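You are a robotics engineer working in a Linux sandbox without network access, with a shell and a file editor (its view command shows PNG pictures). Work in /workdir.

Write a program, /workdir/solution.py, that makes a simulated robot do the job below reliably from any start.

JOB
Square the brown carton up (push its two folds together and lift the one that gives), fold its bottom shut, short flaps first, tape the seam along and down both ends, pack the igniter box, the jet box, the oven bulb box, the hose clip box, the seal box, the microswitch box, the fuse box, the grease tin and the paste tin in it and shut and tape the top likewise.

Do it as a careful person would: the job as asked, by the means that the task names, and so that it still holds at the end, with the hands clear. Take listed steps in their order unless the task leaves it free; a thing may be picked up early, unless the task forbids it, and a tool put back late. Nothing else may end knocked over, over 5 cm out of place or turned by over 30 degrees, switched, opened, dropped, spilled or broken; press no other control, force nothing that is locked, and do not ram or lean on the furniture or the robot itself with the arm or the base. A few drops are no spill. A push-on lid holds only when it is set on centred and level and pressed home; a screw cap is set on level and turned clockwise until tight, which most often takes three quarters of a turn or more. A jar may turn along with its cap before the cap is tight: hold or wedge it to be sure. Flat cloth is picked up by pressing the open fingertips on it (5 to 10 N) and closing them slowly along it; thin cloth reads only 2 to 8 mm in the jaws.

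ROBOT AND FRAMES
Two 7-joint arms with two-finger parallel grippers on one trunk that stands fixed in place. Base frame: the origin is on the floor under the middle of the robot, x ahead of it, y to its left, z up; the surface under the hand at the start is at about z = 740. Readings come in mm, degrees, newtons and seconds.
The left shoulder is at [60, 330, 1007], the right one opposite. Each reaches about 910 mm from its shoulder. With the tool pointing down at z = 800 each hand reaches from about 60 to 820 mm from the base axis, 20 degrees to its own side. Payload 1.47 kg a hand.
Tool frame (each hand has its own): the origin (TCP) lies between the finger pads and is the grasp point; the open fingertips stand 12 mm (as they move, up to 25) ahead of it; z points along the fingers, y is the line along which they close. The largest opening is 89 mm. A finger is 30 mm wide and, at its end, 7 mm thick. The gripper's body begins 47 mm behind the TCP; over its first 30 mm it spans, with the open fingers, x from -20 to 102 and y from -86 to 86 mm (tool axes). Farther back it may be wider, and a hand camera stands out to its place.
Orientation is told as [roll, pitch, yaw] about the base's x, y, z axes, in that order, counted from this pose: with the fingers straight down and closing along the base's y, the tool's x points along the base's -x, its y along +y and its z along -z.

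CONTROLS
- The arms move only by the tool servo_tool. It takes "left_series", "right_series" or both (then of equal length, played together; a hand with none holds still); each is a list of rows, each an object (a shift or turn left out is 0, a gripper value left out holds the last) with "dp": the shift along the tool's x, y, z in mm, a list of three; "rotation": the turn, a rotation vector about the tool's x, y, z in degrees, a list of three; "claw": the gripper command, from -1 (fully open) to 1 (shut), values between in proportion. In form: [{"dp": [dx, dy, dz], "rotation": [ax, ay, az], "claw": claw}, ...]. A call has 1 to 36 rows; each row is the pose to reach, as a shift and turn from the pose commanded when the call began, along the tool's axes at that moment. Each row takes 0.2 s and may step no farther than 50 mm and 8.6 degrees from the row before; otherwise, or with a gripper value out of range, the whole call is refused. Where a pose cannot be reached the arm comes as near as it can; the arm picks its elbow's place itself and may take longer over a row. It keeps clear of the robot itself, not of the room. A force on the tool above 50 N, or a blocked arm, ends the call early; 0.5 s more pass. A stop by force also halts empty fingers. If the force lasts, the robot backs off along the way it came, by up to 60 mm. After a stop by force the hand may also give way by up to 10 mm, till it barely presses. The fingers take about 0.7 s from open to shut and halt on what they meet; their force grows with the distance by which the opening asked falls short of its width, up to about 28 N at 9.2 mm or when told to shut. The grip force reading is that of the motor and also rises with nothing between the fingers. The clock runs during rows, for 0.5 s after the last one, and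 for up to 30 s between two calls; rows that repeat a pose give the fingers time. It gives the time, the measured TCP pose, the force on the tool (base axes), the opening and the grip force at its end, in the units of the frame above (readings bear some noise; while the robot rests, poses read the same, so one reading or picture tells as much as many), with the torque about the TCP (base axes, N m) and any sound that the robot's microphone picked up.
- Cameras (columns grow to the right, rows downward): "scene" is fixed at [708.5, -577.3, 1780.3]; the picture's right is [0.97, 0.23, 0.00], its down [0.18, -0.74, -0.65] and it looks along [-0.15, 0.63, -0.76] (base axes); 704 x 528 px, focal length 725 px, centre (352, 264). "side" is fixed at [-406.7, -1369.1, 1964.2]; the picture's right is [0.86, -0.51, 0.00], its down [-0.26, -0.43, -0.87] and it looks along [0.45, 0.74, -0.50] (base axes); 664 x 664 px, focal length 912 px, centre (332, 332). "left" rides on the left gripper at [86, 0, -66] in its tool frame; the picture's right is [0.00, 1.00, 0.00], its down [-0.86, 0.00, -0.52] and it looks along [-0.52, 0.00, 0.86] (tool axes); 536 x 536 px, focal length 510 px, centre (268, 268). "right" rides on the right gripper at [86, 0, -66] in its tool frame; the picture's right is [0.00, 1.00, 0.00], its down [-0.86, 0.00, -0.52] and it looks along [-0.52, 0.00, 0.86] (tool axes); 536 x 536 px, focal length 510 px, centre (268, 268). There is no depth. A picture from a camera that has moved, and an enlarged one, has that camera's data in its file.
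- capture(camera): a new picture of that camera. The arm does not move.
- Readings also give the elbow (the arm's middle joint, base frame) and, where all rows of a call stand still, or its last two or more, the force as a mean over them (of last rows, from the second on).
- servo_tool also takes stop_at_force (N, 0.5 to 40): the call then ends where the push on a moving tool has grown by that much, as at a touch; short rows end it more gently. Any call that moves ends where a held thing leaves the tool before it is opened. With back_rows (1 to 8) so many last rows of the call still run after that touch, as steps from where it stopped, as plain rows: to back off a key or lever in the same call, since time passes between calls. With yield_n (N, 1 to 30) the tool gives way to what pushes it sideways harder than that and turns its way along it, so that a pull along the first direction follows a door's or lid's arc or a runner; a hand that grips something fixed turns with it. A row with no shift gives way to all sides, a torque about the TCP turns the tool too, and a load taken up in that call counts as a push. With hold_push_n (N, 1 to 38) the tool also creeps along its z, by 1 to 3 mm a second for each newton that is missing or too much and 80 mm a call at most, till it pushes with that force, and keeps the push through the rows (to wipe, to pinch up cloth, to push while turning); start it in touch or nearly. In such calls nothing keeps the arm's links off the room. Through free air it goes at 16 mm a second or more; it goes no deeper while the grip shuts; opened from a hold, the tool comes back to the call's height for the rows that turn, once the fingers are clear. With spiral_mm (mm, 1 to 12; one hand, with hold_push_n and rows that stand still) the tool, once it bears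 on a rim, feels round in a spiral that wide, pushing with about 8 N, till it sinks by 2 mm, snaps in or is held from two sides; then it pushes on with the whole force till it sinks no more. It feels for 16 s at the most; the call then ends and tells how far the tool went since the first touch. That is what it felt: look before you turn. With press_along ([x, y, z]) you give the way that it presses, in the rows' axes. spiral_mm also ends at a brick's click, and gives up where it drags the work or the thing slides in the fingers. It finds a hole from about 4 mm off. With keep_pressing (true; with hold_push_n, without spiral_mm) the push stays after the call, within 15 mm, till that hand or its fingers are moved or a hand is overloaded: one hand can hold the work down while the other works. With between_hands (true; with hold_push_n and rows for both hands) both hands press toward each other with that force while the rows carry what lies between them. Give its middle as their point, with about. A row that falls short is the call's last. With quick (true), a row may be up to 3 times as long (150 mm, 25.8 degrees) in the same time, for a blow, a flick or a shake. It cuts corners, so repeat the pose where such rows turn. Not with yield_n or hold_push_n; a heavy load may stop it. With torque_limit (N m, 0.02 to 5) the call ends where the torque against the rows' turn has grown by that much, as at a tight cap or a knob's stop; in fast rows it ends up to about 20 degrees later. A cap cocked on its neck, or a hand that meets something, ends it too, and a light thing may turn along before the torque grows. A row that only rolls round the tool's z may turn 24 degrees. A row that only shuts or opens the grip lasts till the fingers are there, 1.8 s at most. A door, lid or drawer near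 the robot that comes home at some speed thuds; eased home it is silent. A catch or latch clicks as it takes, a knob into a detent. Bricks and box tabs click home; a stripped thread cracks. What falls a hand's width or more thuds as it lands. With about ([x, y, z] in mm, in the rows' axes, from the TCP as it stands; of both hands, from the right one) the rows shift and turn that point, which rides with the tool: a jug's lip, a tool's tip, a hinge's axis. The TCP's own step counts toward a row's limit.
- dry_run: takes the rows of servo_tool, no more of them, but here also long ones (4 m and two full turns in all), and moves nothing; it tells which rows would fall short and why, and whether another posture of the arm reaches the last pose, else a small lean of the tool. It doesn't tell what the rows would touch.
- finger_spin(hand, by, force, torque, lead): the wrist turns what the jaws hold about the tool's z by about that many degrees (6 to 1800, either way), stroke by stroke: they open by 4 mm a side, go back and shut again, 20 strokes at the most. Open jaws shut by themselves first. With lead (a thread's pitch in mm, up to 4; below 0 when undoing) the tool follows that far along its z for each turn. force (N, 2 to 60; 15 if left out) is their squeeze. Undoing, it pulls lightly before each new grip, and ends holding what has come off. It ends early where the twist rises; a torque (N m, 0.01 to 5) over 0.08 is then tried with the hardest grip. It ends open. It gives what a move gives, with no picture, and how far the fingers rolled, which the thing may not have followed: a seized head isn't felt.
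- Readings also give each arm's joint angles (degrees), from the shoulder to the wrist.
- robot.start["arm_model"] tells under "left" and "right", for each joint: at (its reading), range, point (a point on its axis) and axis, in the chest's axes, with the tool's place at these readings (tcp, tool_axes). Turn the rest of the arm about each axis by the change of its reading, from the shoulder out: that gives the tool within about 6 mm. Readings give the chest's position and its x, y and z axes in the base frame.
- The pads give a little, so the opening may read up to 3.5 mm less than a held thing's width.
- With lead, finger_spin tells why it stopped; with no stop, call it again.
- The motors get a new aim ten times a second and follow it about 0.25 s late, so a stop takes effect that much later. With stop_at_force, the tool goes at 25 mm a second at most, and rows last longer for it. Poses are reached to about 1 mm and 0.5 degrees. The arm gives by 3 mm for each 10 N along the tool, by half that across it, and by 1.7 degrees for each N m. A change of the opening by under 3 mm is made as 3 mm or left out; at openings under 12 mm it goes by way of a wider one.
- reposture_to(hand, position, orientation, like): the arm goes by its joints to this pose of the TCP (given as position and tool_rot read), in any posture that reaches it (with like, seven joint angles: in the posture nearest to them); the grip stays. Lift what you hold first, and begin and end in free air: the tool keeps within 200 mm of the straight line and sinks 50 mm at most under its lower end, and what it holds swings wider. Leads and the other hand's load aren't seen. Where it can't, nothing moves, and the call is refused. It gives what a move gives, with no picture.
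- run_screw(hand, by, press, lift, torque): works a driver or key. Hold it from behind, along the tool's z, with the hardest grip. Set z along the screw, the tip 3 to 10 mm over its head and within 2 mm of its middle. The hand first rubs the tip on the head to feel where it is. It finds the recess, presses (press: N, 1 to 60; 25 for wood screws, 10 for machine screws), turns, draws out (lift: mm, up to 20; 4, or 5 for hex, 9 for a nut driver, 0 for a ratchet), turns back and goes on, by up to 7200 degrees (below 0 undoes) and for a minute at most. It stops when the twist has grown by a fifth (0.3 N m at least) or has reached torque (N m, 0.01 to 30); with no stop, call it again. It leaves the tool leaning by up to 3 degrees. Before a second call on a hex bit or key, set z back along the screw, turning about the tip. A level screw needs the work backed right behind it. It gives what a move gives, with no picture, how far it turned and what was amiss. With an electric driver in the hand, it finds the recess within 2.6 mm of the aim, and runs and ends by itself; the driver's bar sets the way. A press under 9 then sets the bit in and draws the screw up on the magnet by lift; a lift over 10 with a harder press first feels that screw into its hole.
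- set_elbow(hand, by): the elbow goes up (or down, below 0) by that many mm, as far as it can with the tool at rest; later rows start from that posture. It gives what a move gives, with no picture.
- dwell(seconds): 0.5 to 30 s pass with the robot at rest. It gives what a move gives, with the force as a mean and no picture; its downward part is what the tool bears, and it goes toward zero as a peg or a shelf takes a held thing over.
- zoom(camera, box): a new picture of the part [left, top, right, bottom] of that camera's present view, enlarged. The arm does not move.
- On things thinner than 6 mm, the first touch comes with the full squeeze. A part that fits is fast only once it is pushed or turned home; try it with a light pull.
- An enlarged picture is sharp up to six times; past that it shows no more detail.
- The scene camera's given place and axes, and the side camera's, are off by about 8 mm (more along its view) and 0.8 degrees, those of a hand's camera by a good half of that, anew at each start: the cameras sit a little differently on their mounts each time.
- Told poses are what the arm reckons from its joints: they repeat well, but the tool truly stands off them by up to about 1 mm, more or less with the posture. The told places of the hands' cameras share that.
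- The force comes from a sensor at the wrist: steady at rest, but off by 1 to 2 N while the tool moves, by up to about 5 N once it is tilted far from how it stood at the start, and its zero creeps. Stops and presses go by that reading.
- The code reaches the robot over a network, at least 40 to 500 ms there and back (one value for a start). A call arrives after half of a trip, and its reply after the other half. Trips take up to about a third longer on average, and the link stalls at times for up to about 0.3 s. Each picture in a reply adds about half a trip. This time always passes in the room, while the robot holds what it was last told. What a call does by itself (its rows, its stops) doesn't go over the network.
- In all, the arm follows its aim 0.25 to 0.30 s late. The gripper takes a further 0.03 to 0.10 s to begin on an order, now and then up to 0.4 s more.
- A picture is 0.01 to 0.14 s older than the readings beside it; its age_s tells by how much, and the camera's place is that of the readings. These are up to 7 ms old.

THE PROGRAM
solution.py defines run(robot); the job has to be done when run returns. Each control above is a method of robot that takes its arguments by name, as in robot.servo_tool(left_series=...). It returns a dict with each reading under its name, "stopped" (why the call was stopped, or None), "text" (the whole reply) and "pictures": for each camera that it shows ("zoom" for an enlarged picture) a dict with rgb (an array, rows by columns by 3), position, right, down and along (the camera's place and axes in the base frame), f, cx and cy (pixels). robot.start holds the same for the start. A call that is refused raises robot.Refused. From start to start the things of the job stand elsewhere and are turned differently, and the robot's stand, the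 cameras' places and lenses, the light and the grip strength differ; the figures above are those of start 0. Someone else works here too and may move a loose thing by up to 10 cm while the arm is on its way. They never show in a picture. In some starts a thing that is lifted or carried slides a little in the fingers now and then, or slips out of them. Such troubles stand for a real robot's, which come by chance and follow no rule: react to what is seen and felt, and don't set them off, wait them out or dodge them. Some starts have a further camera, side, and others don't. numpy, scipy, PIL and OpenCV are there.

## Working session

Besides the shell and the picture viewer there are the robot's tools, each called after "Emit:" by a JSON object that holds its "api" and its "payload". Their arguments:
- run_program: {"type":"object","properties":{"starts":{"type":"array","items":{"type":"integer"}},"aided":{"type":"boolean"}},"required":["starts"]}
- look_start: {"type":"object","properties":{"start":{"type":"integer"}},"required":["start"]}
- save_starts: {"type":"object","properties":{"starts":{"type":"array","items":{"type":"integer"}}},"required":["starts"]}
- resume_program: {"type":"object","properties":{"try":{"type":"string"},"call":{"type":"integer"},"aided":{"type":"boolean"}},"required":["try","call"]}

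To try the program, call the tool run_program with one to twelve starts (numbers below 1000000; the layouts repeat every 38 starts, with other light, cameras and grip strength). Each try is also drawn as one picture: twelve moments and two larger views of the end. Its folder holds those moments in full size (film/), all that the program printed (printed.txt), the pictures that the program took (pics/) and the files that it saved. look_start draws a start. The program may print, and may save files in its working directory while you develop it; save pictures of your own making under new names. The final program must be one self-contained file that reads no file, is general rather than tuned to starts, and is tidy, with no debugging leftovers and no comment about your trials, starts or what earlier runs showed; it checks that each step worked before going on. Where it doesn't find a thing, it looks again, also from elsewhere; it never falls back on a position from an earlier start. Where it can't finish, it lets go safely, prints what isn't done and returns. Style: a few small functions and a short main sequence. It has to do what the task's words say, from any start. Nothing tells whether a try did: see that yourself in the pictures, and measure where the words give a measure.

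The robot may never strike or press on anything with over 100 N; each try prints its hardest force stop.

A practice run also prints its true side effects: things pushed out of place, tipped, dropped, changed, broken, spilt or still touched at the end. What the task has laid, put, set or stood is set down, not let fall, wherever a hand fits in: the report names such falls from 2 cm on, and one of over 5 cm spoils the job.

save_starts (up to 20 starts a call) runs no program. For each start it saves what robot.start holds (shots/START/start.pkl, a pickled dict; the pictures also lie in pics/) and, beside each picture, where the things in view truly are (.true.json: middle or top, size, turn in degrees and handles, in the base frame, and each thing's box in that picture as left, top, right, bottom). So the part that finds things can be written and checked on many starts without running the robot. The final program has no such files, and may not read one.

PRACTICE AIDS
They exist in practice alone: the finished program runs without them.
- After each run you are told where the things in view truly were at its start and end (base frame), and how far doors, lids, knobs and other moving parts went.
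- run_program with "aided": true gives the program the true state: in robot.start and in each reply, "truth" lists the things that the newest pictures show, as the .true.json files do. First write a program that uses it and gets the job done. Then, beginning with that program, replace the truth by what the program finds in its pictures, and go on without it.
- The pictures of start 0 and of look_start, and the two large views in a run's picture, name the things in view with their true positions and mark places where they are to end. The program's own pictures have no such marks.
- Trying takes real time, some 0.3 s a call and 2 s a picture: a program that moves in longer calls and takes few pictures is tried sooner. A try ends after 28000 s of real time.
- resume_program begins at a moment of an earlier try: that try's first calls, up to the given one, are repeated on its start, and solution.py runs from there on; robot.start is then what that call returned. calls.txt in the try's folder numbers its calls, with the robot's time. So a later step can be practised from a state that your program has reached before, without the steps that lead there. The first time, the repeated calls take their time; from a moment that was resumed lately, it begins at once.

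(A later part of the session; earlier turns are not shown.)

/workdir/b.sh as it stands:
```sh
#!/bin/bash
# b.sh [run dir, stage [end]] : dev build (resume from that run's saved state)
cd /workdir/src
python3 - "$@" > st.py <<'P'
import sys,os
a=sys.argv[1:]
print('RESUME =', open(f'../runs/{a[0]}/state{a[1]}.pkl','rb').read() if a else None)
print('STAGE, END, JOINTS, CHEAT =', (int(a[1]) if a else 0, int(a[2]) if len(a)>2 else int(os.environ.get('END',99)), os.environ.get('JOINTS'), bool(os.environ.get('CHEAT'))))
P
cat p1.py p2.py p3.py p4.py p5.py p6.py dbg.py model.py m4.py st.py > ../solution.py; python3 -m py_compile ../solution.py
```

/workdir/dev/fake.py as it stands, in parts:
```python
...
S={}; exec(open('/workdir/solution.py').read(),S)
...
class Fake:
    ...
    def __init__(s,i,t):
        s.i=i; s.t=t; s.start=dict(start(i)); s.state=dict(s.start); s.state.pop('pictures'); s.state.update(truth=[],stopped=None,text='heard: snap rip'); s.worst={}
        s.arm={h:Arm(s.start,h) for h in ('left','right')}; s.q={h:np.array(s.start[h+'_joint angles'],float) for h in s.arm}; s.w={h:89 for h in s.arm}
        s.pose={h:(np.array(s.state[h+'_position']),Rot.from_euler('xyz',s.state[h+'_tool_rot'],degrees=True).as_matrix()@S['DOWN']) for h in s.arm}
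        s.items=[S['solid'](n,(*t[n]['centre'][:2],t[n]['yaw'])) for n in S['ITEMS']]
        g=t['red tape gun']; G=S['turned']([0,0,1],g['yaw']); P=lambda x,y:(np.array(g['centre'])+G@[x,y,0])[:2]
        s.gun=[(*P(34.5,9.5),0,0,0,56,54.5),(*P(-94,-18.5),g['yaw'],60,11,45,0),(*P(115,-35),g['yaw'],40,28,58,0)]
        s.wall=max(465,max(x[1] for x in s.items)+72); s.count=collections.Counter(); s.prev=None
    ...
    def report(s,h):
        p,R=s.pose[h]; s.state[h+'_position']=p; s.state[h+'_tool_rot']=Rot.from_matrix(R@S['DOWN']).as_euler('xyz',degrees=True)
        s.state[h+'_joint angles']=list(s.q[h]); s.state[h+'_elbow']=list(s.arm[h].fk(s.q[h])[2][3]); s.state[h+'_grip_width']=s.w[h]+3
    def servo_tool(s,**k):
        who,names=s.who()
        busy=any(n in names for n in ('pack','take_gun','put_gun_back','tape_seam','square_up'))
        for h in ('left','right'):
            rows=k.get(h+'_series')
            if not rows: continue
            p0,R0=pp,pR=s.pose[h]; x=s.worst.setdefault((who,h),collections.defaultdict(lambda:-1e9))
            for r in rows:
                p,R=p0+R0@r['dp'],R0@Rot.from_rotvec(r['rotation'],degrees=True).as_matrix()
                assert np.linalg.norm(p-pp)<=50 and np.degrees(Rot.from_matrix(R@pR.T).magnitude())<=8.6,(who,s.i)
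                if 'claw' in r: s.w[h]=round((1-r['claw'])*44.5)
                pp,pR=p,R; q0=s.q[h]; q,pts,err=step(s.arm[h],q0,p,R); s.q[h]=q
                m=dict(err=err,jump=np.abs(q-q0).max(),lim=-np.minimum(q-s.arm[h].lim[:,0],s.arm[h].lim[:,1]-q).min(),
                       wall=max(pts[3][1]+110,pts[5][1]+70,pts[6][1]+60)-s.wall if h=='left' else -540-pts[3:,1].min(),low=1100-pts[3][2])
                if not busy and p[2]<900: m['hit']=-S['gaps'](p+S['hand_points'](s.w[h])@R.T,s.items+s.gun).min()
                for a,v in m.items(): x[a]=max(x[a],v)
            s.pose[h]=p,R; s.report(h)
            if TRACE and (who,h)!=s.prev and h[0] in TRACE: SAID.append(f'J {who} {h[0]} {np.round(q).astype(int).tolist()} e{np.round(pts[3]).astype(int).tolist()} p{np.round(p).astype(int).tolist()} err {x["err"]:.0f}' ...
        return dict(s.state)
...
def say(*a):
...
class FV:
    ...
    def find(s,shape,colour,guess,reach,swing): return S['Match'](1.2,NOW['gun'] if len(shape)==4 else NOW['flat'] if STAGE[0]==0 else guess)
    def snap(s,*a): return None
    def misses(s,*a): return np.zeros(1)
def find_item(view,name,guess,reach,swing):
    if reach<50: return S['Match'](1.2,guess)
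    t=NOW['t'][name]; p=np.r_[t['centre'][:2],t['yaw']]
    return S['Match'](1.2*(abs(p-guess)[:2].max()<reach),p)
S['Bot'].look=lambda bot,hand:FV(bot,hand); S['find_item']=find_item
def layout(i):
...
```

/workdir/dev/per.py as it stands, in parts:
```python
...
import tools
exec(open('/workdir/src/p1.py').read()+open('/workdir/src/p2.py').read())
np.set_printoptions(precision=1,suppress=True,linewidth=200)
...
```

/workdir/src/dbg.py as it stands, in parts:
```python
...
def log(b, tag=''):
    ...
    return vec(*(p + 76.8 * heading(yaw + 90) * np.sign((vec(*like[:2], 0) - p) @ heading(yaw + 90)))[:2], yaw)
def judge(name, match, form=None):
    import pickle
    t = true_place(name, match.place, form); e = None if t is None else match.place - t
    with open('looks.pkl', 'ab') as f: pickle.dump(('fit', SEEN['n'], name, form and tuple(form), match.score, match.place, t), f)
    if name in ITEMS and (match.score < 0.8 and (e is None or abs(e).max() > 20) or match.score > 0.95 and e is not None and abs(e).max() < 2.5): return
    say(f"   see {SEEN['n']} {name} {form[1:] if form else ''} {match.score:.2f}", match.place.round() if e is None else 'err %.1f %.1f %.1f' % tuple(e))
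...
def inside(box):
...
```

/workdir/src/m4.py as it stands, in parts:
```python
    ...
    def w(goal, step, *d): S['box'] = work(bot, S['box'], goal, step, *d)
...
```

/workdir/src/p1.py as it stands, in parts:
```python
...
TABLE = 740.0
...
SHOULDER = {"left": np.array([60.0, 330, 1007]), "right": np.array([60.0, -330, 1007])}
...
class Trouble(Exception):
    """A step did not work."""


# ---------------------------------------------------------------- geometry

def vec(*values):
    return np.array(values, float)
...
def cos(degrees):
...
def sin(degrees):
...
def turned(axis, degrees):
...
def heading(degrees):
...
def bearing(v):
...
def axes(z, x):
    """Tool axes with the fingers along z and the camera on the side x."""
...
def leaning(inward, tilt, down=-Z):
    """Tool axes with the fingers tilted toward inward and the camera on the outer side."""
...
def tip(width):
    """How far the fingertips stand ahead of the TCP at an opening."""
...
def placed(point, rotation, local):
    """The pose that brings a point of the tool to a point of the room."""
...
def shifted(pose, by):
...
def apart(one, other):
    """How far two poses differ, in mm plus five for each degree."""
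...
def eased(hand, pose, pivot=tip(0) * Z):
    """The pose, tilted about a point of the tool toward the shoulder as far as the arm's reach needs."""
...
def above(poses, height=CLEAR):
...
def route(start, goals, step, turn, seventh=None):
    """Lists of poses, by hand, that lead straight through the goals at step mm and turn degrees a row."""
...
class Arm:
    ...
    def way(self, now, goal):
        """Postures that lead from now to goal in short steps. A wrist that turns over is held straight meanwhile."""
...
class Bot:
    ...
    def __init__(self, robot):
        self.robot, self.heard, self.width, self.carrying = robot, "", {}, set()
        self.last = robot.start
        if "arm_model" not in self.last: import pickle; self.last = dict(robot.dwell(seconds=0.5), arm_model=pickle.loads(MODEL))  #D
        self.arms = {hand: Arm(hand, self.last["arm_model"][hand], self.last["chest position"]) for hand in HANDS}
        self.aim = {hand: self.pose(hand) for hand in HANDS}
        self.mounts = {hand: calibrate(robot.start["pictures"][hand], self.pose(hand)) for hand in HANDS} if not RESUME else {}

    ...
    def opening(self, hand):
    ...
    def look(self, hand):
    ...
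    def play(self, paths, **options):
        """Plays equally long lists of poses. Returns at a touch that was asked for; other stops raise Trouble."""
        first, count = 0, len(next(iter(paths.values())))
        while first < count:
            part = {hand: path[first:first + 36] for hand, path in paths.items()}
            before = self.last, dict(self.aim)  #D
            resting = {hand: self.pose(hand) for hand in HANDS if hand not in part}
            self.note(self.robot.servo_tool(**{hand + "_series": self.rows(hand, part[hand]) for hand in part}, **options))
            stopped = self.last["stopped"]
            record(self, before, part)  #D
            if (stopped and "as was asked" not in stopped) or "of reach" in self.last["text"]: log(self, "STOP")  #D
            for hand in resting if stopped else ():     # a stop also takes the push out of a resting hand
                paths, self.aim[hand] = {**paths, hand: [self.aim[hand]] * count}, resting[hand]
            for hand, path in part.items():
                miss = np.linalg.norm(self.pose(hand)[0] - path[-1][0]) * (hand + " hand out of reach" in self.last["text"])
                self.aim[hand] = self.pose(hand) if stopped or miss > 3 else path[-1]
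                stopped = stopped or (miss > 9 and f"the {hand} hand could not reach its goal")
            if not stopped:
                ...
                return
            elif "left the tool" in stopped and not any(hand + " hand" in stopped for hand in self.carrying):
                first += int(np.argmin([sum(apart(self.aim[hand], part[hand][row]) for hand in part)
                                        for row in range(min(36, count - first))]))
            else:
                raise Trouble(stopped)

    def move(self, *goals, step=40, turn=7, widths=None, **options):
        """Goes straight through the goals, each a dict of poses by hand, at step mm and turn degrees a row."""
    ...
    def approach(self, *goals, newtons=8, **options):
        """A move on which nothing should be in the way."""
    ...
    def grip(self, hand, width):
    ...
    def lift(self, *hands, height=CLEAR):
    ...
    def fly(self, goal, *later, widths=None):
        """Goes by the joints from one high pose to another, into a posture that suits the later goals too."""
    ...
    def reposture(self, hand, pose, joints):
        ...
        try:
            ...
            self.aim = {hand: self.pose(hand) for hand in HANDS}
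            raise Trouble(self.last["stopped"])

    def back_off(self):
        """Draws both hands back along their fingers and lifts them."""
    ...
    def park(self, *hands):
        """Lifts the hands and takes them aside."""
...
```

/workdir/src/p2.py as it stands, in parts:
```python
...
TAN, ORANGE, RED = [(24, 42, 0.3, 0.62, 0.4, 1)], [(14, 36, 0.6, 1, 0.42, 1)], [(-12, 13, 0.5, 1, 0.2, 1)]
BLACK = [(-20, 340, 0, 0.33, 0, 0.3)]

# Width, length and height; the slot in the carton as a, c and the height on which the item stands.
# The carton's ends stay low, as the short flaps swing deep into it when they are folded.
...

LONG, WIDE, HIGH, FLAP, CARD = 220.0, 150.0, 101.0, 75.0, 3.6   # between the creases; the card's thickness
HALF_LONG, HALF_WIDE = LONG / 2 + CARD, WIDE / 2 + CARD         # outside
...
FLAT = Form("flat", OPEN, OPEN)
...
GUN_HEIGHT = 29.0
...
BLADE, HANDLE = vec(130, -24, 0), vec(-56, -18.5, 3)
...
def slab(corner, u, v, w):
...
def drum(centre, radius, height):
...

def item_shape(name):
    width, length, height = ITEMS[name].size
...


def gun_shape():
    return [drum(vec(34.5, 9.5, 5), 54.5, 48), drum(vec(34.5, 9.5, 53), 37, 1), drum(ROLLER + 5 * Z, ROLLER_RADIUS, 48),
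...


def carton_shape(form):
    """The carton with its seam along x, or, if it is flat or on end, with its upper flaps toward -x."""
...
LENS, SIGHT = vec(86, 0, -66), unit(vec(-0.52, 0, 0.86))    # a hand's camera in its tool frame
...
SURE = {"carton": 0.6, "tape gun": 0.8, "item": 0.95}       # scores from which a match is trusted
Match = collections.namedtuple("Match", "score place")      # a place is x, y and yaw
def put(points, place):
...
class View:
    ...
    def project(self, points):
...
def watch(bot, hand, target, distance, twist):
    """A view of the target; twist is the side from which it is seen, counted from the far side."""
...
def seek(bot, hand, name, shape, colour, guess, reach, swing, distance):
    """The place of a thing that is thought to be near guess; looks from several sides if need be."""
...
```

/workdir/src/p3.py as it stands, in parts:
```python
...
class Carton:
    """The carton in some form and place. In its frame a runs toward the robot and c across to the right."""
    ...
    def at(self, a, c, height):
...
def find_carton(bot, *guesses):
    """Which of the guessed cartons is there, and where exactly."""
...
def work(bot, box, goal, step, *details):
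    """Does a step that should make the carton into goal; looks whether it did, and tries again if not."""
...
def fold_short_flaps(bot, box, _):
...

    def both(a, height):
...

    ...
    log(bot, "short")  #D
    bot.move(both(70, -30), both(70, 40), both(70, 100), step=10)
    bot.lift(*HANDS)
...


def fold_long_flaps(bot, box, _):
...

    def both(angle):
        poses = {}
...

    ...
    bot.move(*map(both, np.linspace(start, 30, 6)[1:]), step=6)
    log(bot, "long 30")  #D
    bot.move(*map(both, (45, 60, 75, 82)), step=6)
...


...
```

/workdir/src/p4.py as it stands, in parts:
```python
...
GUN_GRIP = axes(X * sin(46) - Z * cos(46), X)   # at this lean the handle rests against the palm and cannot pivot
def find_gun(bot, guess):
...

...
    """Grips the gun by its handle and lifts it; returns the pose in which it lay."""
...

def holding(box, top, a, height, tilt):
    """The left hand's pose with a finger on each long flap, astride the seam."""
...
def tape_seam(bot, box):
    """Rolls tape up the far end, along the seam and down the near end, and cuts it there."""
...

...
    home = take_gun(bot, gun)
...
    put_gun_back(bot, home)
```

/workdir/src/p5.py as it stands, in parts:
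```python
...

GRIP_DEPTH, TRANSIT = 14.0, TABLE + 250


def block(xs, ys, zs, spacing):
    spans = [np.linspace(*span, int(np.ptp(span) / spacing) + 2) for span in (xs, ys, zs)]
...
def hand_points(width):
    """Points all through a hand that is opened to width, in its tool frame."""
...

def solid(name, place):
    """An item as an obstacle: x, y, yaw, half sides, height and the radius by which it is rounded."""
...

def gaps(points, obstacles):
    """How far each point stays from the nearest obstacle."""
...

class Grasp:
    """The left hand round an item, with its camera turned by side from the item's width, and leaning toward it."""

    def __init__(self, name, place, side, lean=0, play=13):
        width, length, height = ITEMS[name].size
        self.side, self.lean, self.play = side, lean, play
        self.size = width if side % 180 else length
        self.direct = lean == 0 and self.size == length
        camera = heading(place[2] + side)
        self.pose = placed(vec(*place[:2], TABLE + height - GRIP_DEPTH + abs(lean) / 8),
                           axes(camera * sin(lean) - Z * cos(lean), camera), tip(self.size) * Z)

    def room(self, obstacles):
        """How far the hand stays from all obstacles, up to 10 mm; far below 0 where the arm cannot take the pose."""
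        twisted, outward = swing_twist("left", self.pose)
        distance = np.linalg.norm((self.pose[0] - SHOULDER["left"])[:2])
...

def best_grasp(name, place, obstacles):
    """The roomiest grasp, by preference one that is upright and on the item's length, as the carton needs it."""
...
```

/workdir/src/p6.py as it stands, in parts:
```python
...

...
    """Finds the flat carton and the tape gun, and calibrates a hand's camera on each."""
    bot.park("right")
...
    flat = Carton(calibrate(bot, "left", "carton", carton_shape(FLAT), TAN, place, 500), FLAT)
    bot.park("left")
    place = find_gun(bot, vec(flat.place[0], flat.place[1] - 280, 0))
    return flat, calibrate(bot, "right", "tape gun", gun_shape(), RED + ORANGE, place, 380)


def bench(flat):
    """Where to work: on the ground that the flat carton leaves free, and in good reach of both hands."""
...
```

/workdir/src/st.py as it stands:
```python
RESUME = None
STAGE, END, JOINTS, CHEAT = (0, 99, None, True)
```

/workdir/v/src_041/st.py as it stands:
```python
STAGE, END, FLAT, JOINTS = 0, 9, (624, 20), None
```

View /workdir/v/a.png

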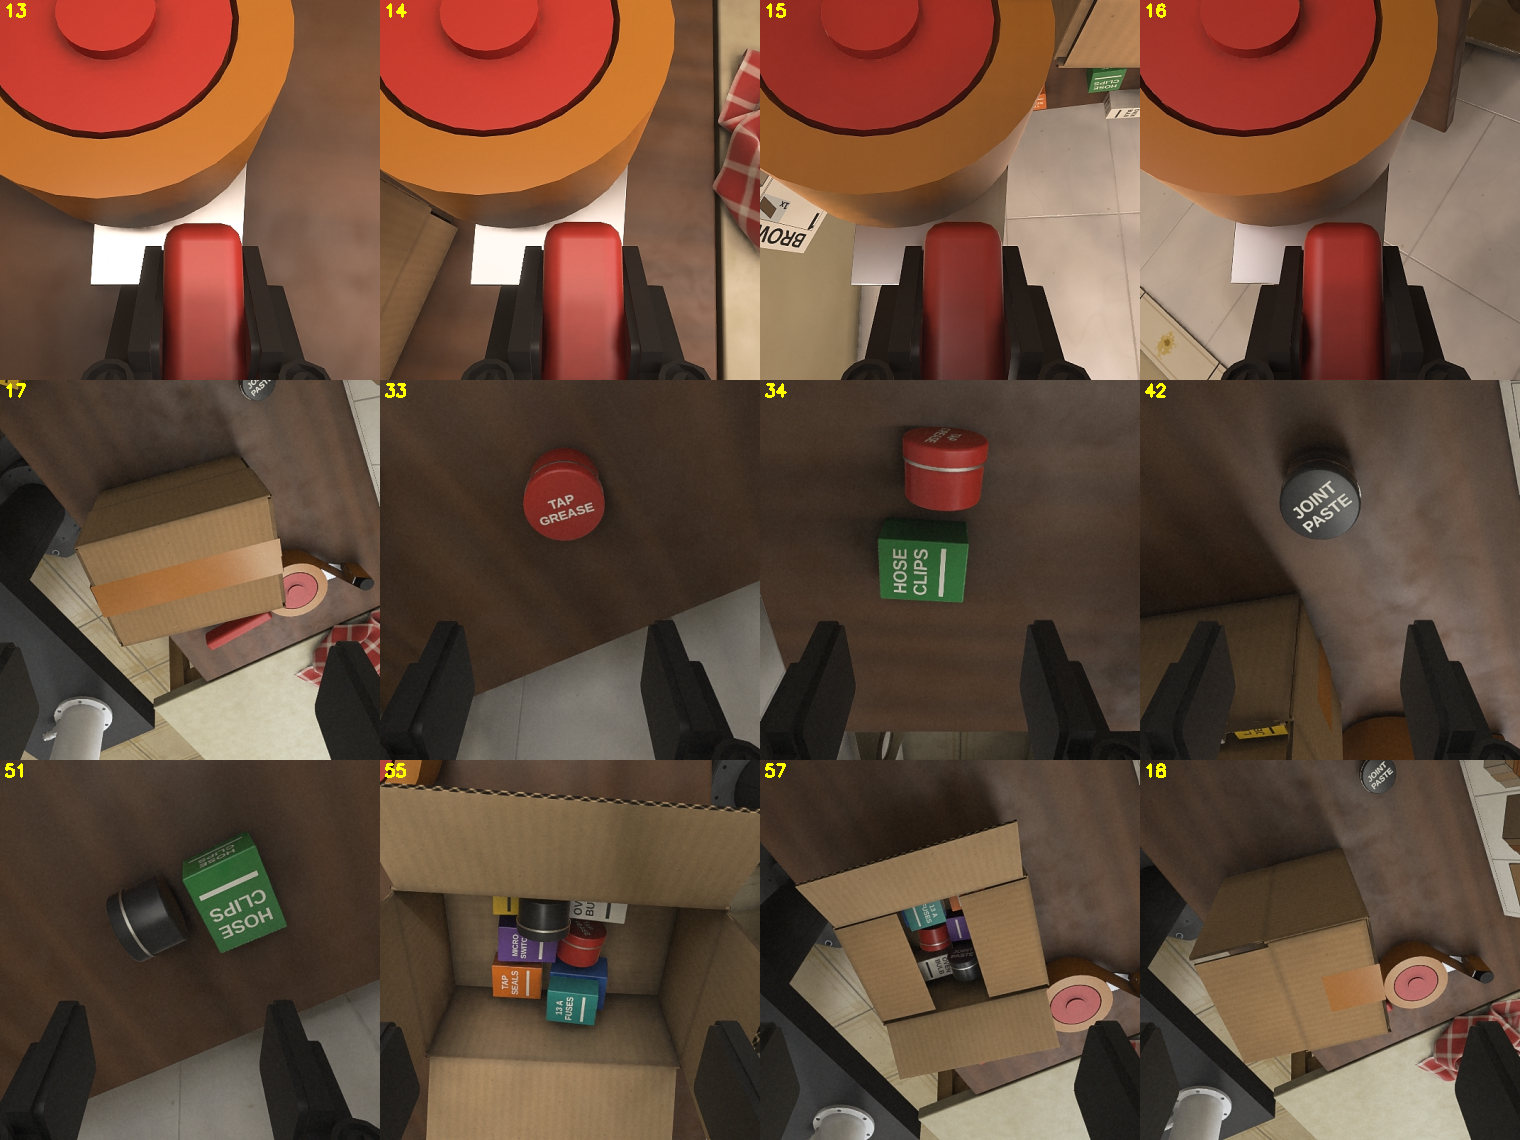

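```bash
cd /workdir
cat > dev/ed.py <<'E'
def sub(f, a, b, n=1):
    f='/workdir/src/'+f+'.py'; s=open(f).read(); assert s.count(a)==n, (f, a, s.count(a)); open(f,'w').write(s.replace(a,b))
def cut(f, a, b, new=''):
    f='/workdir/src/'+f+'.py'; s=open(f).read(); i=s.index(a); j=s.index(b,i) if b else len(s); open(f,'w').write(s[:i]+new+s[j:])
E
cd dev; python3 - <<'E'
from ed import *
sub('p1','''    """A step did not work."""
''','''    """A step did not work."""


class Slipped(Trouble):
    """What a hand carried has left it."""
''')
sub('p1','''            elif "left the tool" in stopped and not any(hand + " hand" in stopped for hand in self.carrying):
                first += int(np.argmin([sum(apart(self.aim[hand], part[hand][row]) for hand in part)
                                        for row in range(min(36, count - first))]))
            else:
                raise Trouble(stopped)
''','''            else:
                self.stop(stopped)
                first += int(np.argmin([sum(apart(self.aim[hand], part[hand][row]) for hand in part)
                                        for row in range(min(36, count - first))]))

    def stop(self, reason):
        """Raises what a stop means. It means nothing if empty fingers merely left what they had pressed on."""
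        if "left the tool" not in reason:
            raise Trouble(reason)
        if self.carrying and self.last[self.carrying + "_grasp_force"] < 3 or f"{self.carrying} hand" in reason:
            self.carrying = None
            raise Slipped(reason)
''')
sub('p1','robot, "", {}, set()','robot, "", {}, None')
sub('p1','''            raise Trouble(self.last["stopped"])
''','''            self.stop(self.last["stopped"])
''')
sub('p2','''BLACK = [(-20, 340, 0, 0.33, 0, 0.3)]''','''BLACK = [(-20, 340, 0, 0.33, 0, 0.25), (-20, 340, 0, 0.2, 0, 0.5)]''')
cut('p2','# Width, length and height;','LONG, WIDE','''# Width, length and height, the slot in the carton as a and c, and the colour.
Item = collections.namedtuple("Item", "size slot colour")
ITEMS = {
    "igniter box": Item((40, 55, 36), (28, -46), [(200, 245, 0.22, 1, 0.1, 1)]),
    "jet box": Item((36, 50, 28), (-43, 48), [(36, 66, 0.5, 1, 0.3, 1), (38, 66, 0.17, 1, 0.88, 1)]),
    "oven bulb box": Item((34, 56, 34), (30, 48), [(-20, 340, 0, 0.3, 0.45, 1)]),
    "hose clip box": Item((42, 52, 32), (35, 2), [(75, 143, 0.18, 1, 0.1, 1)]),
    "seal box": Item((38, 48, 26), (-48, -46), [(14, 30, 0.6, 1, 0.42, 1)]),
    "microswitch box": Item((36, 54, 30), (-40, 2), [(250, 335, 0.18, 1, 0.1, 1)]),
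    "fuse box": Item((36, 46, 24), (15, -47), [(143, 198, 0.22, 1, 0.1, 1)]),
    "grease tin": Item((44, 44, 32), (-2, -1), RED),
    "paste tin": Item((44, 44, 32), (14, 47), BLACK),
}

''')
cut('p2','def item_shape','def gun_shape')
# ---- carton steps
sub('p3','both(70, 40), both(70, 100), step=10)','both(70, 30), both(110, 100), step=10)')
cut('p3','    def both(angle):','    log(bot, "long 30")','''    def both(angle, away=0):
        poses = {}
        for hand, outward in (("left", -box.c), ("right", box.c)):
            flap, rotation = Z * cos(angle) - outward * sin(angle), leaning(-outward, 30)
            point = 50 * flap if angle > -30 else FLAP * flap + 20 * rotation[:, 2]     # a low flap rides on the shank
            point = box.at(0, 0, top - CARD / 2) + (HALF_WIDE - CARD / 2 + away) * outward + point
            poses[hand] = placed(point + 2 * (outward * cos(angle) + Z * sin(angle)), rotation, vec(-15, 0, tip(0)))
        return poses

    outside = both(start, 20 if start < -30 else 5)
    bot.fly(above(outside, TABLE + top + 125), outside, both(82), widths=dict(left=0, right=0))
    bot.approach(outside)
    bot.move(*map(both, np.linspace(start, 30, 6)), step=6)
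''')
# ---- gun
cut('p4','def take_gun','def holding','''def gun_grip(place):
    return put(HANDLE + GUN_HEIGHT * Z, place), turned(Z, place[2]) @ GUN_GRIP


def take_gun(bot, place):
    """Grips the gun by its handle and lifts it."""
    pose = gun_grip(place)
    bot.fly(above(dict(right=pose), TABLE + 250), dict(right=shifted(pose, 100 * Z)), dict(right=pose), widths=dict(right=46))
    bot.move(dict(right=shifted(pose, 100 * Z)), step=20)
    match = bot.look("right").find(gun_shape(), RED + ORANGE, place, 15, 6)
    judge("tape gun", match)  #D
    if match.score < SURE["tape gun"]:
        raise Trouble("the tape gun is no longer where it was")
    pose = gun_grip(vec(*match.place[:2], place[2]))
    bot.move(dict(right=shifted(pose, 50 * Z)), step=15)
    bot.approach(dict(right=pose))
    bot.grip("right", 0)
    log(bot, f"gun {bot.opening('right')} {bot.last['right_grasp_force']}")  #D
    if abs(bot.opening("right") - 22) > 3:
        bot.grip("right", 46)
        raise Trouble("the hand did not close on the gun's handle")
    bot.carrying = "right"
    bot.look("right")  #D
    bot.move(dict(right=shifted(pose, 60 * Z)), step=8)
    bot.move(above(dict(right=pose), TABLE + 250), step=20)


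def lay_gun(bot, place):
    pose = gun_grip(place)
    bot.fly(above(dict(right=pose), TABLE + 250), dict(right=shifted(pose, 100 * Z)), dict(right=pose))
    bot.move(dict(right=shifted(pose, 100 * Z)), dict(right=shifted(pose, 30 * Z)), step=20)
    bot.move(dict(right=shifted(pose, -1 * Z)), step=4, stop_at_force=6)
    bot.carrying = None
    bot.grip("right", 46)
    bot.move(dict(right=shifted(pose, 100 * Z)), step=15)


def return_gun(bot, home):
    """Lays the gun back, and looks whether it lies there."""
    for _ in range(4):
        try:
            if not bot.carrying:
                bot.lift("right")
                place = find_gun(bot, home)
                if np.hypot(*(place - home)[:2]) < 25 and abs(place[2] - home[2]) < 15:
                    return
                take_gun(bot, place)
            lay_gun(bot, home)
        except Slipped:
            bot.grip("right", 46)
    raise Trouble("the tape gun could not be laid back")


''')
cut('p4','def tape(bot',None,'''def tape(bot, box, _, gun):
    """Fetches the gun, tapes the seam and lays the gun back. gun is its place, which is kept up to date."""
    gun[:] = find_gun(bot, gun)
    try:
        take_gun(bot, gun)
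        tape_seam(bot, box)
    except Trouble as trouble:
        log(bot, f"TROUBLE {trouble}")  #D
        bot.back_off()
        bot.park("left")
        if bot.carrying or isinstance(trouble, Slipped):
            return_gun(bot, gun)
        raise
    return_gun(bot, gun)
''')
cut('p6','def find_things','def bench','''def find_things(bot):
    """The flat carton, and the place of the tape gun."""
    bot.park("right")
    bot.lift("left")
    place = seek(bot, "left", "carton", carton_shape(FLAT), TAN, vec(550, 75, 180), 220, 60, 580)
    flat = find_carton(bot, Carton(place, FLAT))
    return flat, find_gun(bot, vec(flat.place[0], flat.place[1] - 280, 0))


''')
# ---- packing
cut('p5','GRIP_DEPTH, TRANSIT','def block','''TRANSIT = TABLE + 250


class Piece:
    """An item as it lies: its width, length and height, its place, and the height on which it stands."""

    def __init__(self, name, size, place, floor=0):
        self.name, self.size, self.place, self.floor = name, size, vec(*place), floor
        self.round = "tin" in name and size == ITEMS[name].size
        self.rolling = "tin" in name and not self.round
        self.grip_height = size[2] - (26 if self.rolling else 14)

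    def moved(self, place, floor=0):
        return Piece(self.name, self.size, place, floor)

    def lies(self):
        """The item standing, on its side and on its end."""
        width, length, height = ITEMS[self.name].size
        sizes = [(width, length, height), (height, length, width), (height, width, length)]
        return [Piece(self.name, size, self.place, self.floor) for size in dict.fromkeys(sizes)]

    def shape(self):
        width, length, height = self.size
        if self.round:
            prisms = [drum(0, width / 2, 21), drum(23 * Z, width / 2, height - 23)]
        elif self.rolling:
            prisms = [drum(-width / 2 * Z, length / 2, width)[..., ::-1] + height / 2 * Z]
        else:
            prisms = [slab(vec(-width / 2, -length / 2, 0), width * X, length * Y, height * Z)]
        return [prism + self.floor * Z for prism in prisms]

    def solid(self):
        """The item as an obstacle: x, y, yaw, half sides, height and the radius by which it is rounded."""
        width, length, height = self.size
        radius = width / 2 * self.round
        return (*self.place, width / 2 - radius, length / 2 - radius, self.floor + height, radius)


''')
cut('p5','def solid(name','def gaps')
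cut('p5','class Grasp','    def room','''class Grasp:
    """The left hand round an item, with its camera turned by side from the item's width, and leaning toward it."""

    def __init__(self, piece, side, lean=0, play=13):
        self.side, self.lean, self.play = side, lean, play
        self.size = piece.size[side % 180 == 0]
        self.direct = lean == 0 and self.size == piece.size[1]
        camera = heading(piece.place[2] + side)
        self.pose = placed(put((piece.grip_height + abs(lean) / 8) * Z, piece.place),
                           axes(camera * sin(lean) - Z * cos(lean), camera), tip(self.size) * Z)

    def on(self, piece):
        return Grasp(piece, self.side, self.lean, self.play)

''')
cut('p5','def best_grasp',None,'''def best_grasp(piece, obstacles):
    """The roomiest grasp, by preference one that is upright and on the item's length, as the carton needs it."""
    grasps = [Grasp(piece, side, lean, play) for side in range(0, 360, 30 if piece.round else 90)
              for lean in range(-24, 45, 4) for play in (13, 8)]
    return max(grasps, key=lambda g: min(g.room(obstacles), 6) + 3 * g.direct + g.play / 2.5 - abs(g.lean) / 20)


def free_place(piece, grasp, obstacles, ground):
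    """Where an item held in an awkward grasp can be set down and taken anew; ground outlines safe table."""
    spots = block((300, 800), (-100, 600), (TABLE, TABLE), 20)[::2]
    spots = spots[[cv2.pointPolygonTest(ground, spot[:2], True) > 12 for spot in spots]]
    best = -np.inf, piece
    for spot in spots[np.argsort(-gaps(spots, obstacles))][:120]:
        for yaw in range(0, 360, 30):
            there = piece.moved((*spot[:2], yaw))
            room = min(grasp.on(there).room(obstacles), max(Grasp(there, side).room(obstacles) for side in (0, 180)),
                       gaps(spot[None], obstacles)[0] - 36)
            if room >= 10:
                return there
            best = max(best, (room, there), key=lambda pair: pair[0])
    say("poor free place", best[0])  #D
    return best[1]


def slot_pose(box, piece, a, c, floor):
    """The left hand's pose that stands an item in the carton, tilted so that the hand clears the rim."""
    camera, length = -box.c if c > 20 else box.c, piece.size[1]
    roll, pitch = 0.28 * a, 9 * (abs(c) < 20 and floor < 20)
    rotation = turned(box.c, -roll) @ axes(camera * sin(pitch) - Z * cos(pitch), camera)
    return placed(box.at(a, c, floor + length / 2 * sin(abs(roll)) + pitch / 3), rotation, (tip(length) + piece.grip_height) * Z)


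def free_slot(box, piece, packed):
    """The item in its slot, and the hand's pose there. Where something lies in the slot, another is chosen."""
    (width, length, height), own = piece.size, ITEMS[piece.name].slot
    solids = [(*box.place, LONG, WIDE, 2 * CARD, 0)] + [other.solid() for other in packed]
    sole, best = block((-length / 2, length / 2), (-width / 2, width / 2), (0, 0), 6), (np.inf,)
    for a, c in [own, *itertools.product(range(-48, 49, 6), (-47, -40, -33, -12, -6, 0, 6, 12, 33, 40, 47))]:
        points = put(sole + (a, c, 0), box.place)
        heights = np.max([solid[5] * (gaps(points, [solid]) < 1) for solid in solids], 0)
        floor = heights.max()
        firm = cv2.pointPolygonTest(cv2.convexHull(np.float32(sole[heights > floor - 5, :2])), (0, 0), True)
        under_flap = np.hypot(LONG / 2 - abs(a) - length / 2, max(0, HIGH - floor - height)) - FLAP
        pose = slot_pose(box, piece, a, c, floor)
        room = gaps(pose[0] + hand_points(length) @ pose[1].T, solids).min()
        cost = (np.hypot(a - own[0], c - own[1]) / 10 + floor / 5 + 4 * max(0, 5 - firm) + 4 * max(0, -under_flap)
                + 2 * max(0, -room) + 10 * max(0, floor + height - 90))
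        if (a, c) == own: say("  slot", piece.name, round(floor), "firm %.0f flap %.0f room %.0f" % (firm, under_flap, room))  #D
        if cost < best[0] - 3:
            best = cost, piece.moved((*box.at(a, c, 0)[:2], box.place[2] + 90), floor), pose
            if (a, c) != own: say("  other slot", a, c, round(floor), round(cost))  #D
    return best[1:]


def carry(bot, grasp, stations, opening):
    """Takes an item, carries it through the stations and sets it down at the last; tells whether it got it."""
    bot.move(dict(left=shifted(grasp.pose, 32 * Z)), step=20, widths=dict(left=grasp.size + grasp.play))
    bot.move(dict(left=grasp.pose), step=5, stop_at_force=6)
    if not bot.last["stopped"]:
        bot.grip("left", grasp.size - 5)
    log(bot, f"picked {bot.opening('left')} {bot.last['left_grasp_force']}")  #D
    if abs(bot.opening("left") - grasp.size) > 2.5:
        bot.grip("left", grasp.size + grasp.play)
        return False
    bot.carrying, goal = "left", stations[-1]["left"]
    bot.move(dict(left=shifted(grasp.pose, 40 * Z)), step=12)
    bot.move(*stations[:-1], dict(left=shifted(goal, 45 * Z)), step=22)
    bot.move(dict(left=shifted(goal, -4 * Z)), step=5, stop_at_force=3)
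    log(bot, f"  down {bot.pose('left')[0][2] - goal[0][2]:.0f} {bot.opening('left')}")  #D
    bot.carrying = None
    bot.grip("left", opening)
    bot.move(dict(left=shifted(goal, 45 * Z)), step=20)
    return True


def way_over(start, goal, obstacles):
    """The stations from one pose of the left hand to another: low over the table if nothing is in the way."""
    low = [dict(left=shifted(pose, 55 * Z)) for pose in (start, goal)]
    if all(gaps(p + hand_points(44) @ r.T - 25 * Z, obstacles).min() > 5 for p, r in route(low[0], low[1:], 30, 10)["left"]):
        return [*low, dict(left=goal)]
    return [above(dict(left=start), TRANSIT), above(dict(left=goal), TRANSIT), dict(left=goal)]


def find_item(view, guesses, reach, swing):
    """The best match among guessed pieces, as its score and the piece where it is. The first guess is favoured."""
    found = []
    for guess in guesses:
        match = view.find(guess.shape(), ITEMS[guess.name].colour, guess.place, reach, swing * (not guess.round))
        found.append((match.score - 0.06 * bool(found), guess.moved(match.place, guess.floor)))
    best = max(found, key=lambda pair: pair[0])
    judge(best[1].name, Match(best[0], best[1].place), None if best[1].size == ITEMS[best[1].name].size else (0, best[1].size))  #D
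    return best


def survey(bot, flat, names, pieces):
    """Looks over the table round the carton till each of the named items is among the pieces."""
    for distance, twist, lies in ((430, -70, 1), (400, -120, 3), (480, -25, 3)):
        for forward, leftward in ((-70, 300), (190, 300), (200, 90), (-40, 120)):
            if all(name in pieces for name in names):
                return
            guess = vec(flat.place[0] + forward, min(400, flat.place[1] + leftward), 0)
            view = watch(bot, "left", put(15 * Z, guess), distance, twist)
            found = [find_item(view, Piece(name, ITEMS[name].size, guess).lies()[:lies], 170, 90)
                     for name in names if name not in pieces]
            for score, piece in sorted(found, key=lambda pair: -pair[0]):
                in_view = np.linalg.norm(view.project(put(15 * Z, piece.place)) - view.centre) < 225
                alone = all(np.hypot(*(piece.place - other.place)[:2]) > 30 for other in pieces.values())
                if score > SURE["item"] and in_view and alone:
                    pieces[piece.name] = piece
    if any(name not in pieces for name in names):
        raise Trouble("not found: " + ", ".join(name for name in names if name not in pieces))


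def look_closer(bot, name, pieces):
    """Measures an item and its neighbours from above it; tells whether it lies as was thought."""
    view, before = bot.look("left"), pieces[name]
    for other in list(pieces.values()):
        if other is not before and np.hypot(*(other.place - before.place)[:2]) < 90:
            score, seen = find_item(view, [other], 6, 5)
            pieces[other.name] = seen if score > SURE["item"] else other
    score, pieces[name] = find_item(view, [before], 10, 10)
    if score > SURE["item"]:
        return True
    score, pieces[name] = find_item(view, before.lies(), 90, 90)
    if score < SURE["item"] - 0.1:
        pieces.clear()
        return False
    seen = pieces[name]
    return seen.size == before.size and np.hypot(*(seen.place - before.place)[:2]) < 8 and (
        seen.round or abs(seen.place[2] - before.place[2]) < 8)


def find_inside(bot, box, piece):
    """The item where it has fallen into the carton, or None."""
    for twist in (-60, 110):
        rotation = turned(Z, bearing(box.at(0, 0, 0) - SHOULDER["left"]) + twist) @ axes(X * sin(20) - Z * cos(20), X)
        focus = LENS + 360 * SIGHT
        bot.fly(dict(left=eased("left", placed(box.at(0, 0, 30), rotation, focus), focus)), widths=dict(left=89))
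        guesses = [lie for floor in (2 * CARD, 38) for lie in piece.moved(box.place, floor).lies()]
        score, seen = find_item(bot.look("left"), guesses, 100, 90)
        offset = put(0 * Z, seen.place) - box.at(0, 0, 0)
        if score > SURE["item"] - 0.15 and abs(offset @ box.a) < LONG / 2 and abs(offset @ box.c) < WIDE / 2:
            return seen


def surroundings(box, flat, pieces):
    """The outline of table that is known to be safe, and the obstacles other than items."""
    corners = [flat.at(a, c, 0)[:2] for a in (-126, 126) for c in (-185, 0)]
    ground = cv2.convexHull(np.float32(corners + [piece.place[:2] for piece in pieces.values()]))
    return ground, [(*box.place, HALF_LONG + 5, HALF_WIDE + 5, 182, 0),                         # the carton
                    (*box.place, HALF_LONG + 5, 150, 150, 0),                                   # its spread flaps
                    (500, max(465, ground[..., 1].max() + 72) + 500, 0, 900, 500, 900, 0),      # what may stand on the left
                    (flat.place[0] + 810, 0, 0, 500, 900, 900, 0)]                              # and behind


def pack(bot, box, flat):
    """Packs all items. One that cannot be taken upright by its length is first moved to a free place."""
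    pieces, packed = {}, []
    survey(bot, flat, ITEMS, pieces)
    ground, fixed = surroundings(box, flat, pieces)
    for _ in range(5 * len(ITEMS)):
        waiting = list(ITEMS)[len(packed):]
        if not waiting:
            watch(bot, "left", box.at(0, 0, 40), 330, -60); inside(box)  #D
            return
        survey(bot, flat, waiting, pieces)
        piece = pieces[waiting[0]]
        obstacles = fixed + [other.solid() for other in pieces.values() if other is not piece]
        grasp = best_grasp(piece, obstacles)
        say(piece.name, "side", grasp.side, "lean", grasp.lean, "play", grasp.play, "room %.0f" % grasp.room(obstacles))  #D
        if grasp.direct:
            there, goal = free_slot(box, piece, packed)
        else:
            there = free_place(piece, grasp, obstacles, ground)
            goal = grasp.on(there).pose
        bot.fly(above(dict(left=grasp.pose), TRANSIT), dict(left=grasp.pose), *way_over(grasp.pose, goal, obstacles),
                widths=dict(left=grasp.size + grasp.play))
        bot.move(above(dict(left=grasp.pose), TABLE + 150))
        try:
            if look_closer(bot, piece.name, pieces):
                grasp = grasp.on(pieces[piece.name])
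                if not carry(bot, grasp, way_over(grasp.pose, goal, obstacles), grasp.size + (5 if grasp.direct else grasp.play)):
                    pieces.clear()
                elif grasp.direct:
                    packed.append(there)
                    del pieces[piece.name]
                else:
                    pieces[piece.name] = there
        except Slipped:
            say("SLIPPED", piece.name, bot.pose("left")[0].round())  #D
            near = gaps(bot.pose("left")[0][None] * (1, 1, 0), fixed[:2])[0] < 30
            bot.lift("left", height=TRANSIT)
            pieces.clear()
            packed += filter(None, [near and find_inside(bot, box, piece)])
        bot.lift("left", height=TRANSIT)
    raise Trouble(f"the {waiting[0]} could not be packed")
''')
sub('dbg',"if name in ITEMS and (","if name in ITEMS and not form and (")
sub('dbg',"def judge(name","def judge(name")
s=open('/workdir/dev/fake.py').read()
s=s.replace("S['solid'](n,(*t[n]['centre'][:2],t[n]['yaw']))","S['Piece'](n,S['ITEMS'][n].size,(*t[n]['centre'][:2],t[n]['yaw'])).solid()")
a,b=s.index('def find_item'),s.index("S['Bot'].look=")
s=s[:a]+'''def find_item(view,guesses,reach,swing):
    g=guesses[0]
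    if reach<100: return 1.2,g
    t=NOW['t'][g.name]; p=np.r_[t['centre'][:2],t['yaw']]
    return 1.2*(abs(p-g.place)[:2].max()<reach),g.moved(p)
S['calibrate']=lambda *a:np.zeros(3)
'''+s[b:]
s=s.replace("    def snap(s,*a): return None\n    def misses(s,*a): return np.zeros(1)\n","    centre=0\n    def project(s,P):\n        d=(P-s.pose[0])@s.pose[1]-S['LENS']; return 510*np.array([d[1],d@[-.857,0,-.516]])/(d@S['SIGHT'])\n")
s=s.replace("s.state[h+'_grip_width']=s.w[h]+3","s.state[h+'_grip_width']=s.w[h]+4 if h=='left' else 22").replace("'take_gun','put_gun_back'","'take_gun','lay_gun'")
open('/workdir/dev/fake.py','w').write(s)
E
cd ..; ./b.sh; cd dev; time OMP_NUM_THREADS=1 python3 fake.py; grep -c strain ../v/fake.txt; grep -v ' side ' ../v/fake.txt | grep -v strain | grep -v '  slot'| head; grep '^20 .*  slot' ../v/fake.txt
```

```text
skip 2 skip 4 skip 28 skip 34 
find_things l  wall[5] 27@8,9@16,5@31
find_things/fly l  wall[5] 27@8,9@16,5@31
tumble2/fly l  wall[2] 34@13,5@8
tumble2 l  lim[7] -0@10,-1@13,-1@12 wall[4] 48@24,34@13,8@29
tumble2 r  jump[1] 43@27
fold_short_flaps l  lim[1] -3@10
take_gun r  jump[4] 33@7,26@32,26@31
tape_seam r  lim[10] -0@7,-0@26,-0@8 wall[4] 23@19,17@33,12@13
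lay_gun/fly r  wall[4] 24@19,17@33,12@13
lay_gun r  err[2] 14@31,12@20 jump[8] 35@24,35@33,33@31
return_gun r  jump[15] 54@30,46@6,40@7 lim[1] -0@30
tumble6/fly l  wall[5] 6@18,3@24,2@30
tumble6 l  wall[5] 6@18,3@24,2@30
tumble6 r  jump[5] 33@9,32@19,30@33
tumble7 r  jump[2] 46@9,25@26 hit[20] 4@11,2@23,2@21
pack/fly l  wall[11] 76@37,60@31,55@17 low[5] 160@17,158@0,152@37
pack l  err[3] 177@21,64@9,41@14 lim[3] -0@21,-0@9,-1@14 wall[12] 76@37,60@31,55@17
carry l  err[3] 158@21,64@9,41@14 lim[3] -0@21,-0@9,-1@14 wall[6] 63@37,60@21,41@17
40
11 TROUBLE not found: fuse box
20 9   slot igniter box 7 firm 20 flap 4 room 21
20 9   slot jet box 7 firm 18 flap 3 room 12
20 9   slot oven bulb box 7 firm 17 flap 4 room 3
20 9   slot hose clip box 7 firm 21 flap 4 room 7
20 9   slot seal box 7 firm 19 flap 3 room 4
20 9   slot microswitch box 7 firm 18 flap 2 room 3
20 9   slot fuse box 43 firm 12 flap 5 room 10
20 9   slot grease tin 39 firm 14 flap 16 room 13
20 9   slot paste tin 41 firm 11 flap 4 room 12
real	1m8.195s
user	2m11.844s
sys	0m0.205s
```

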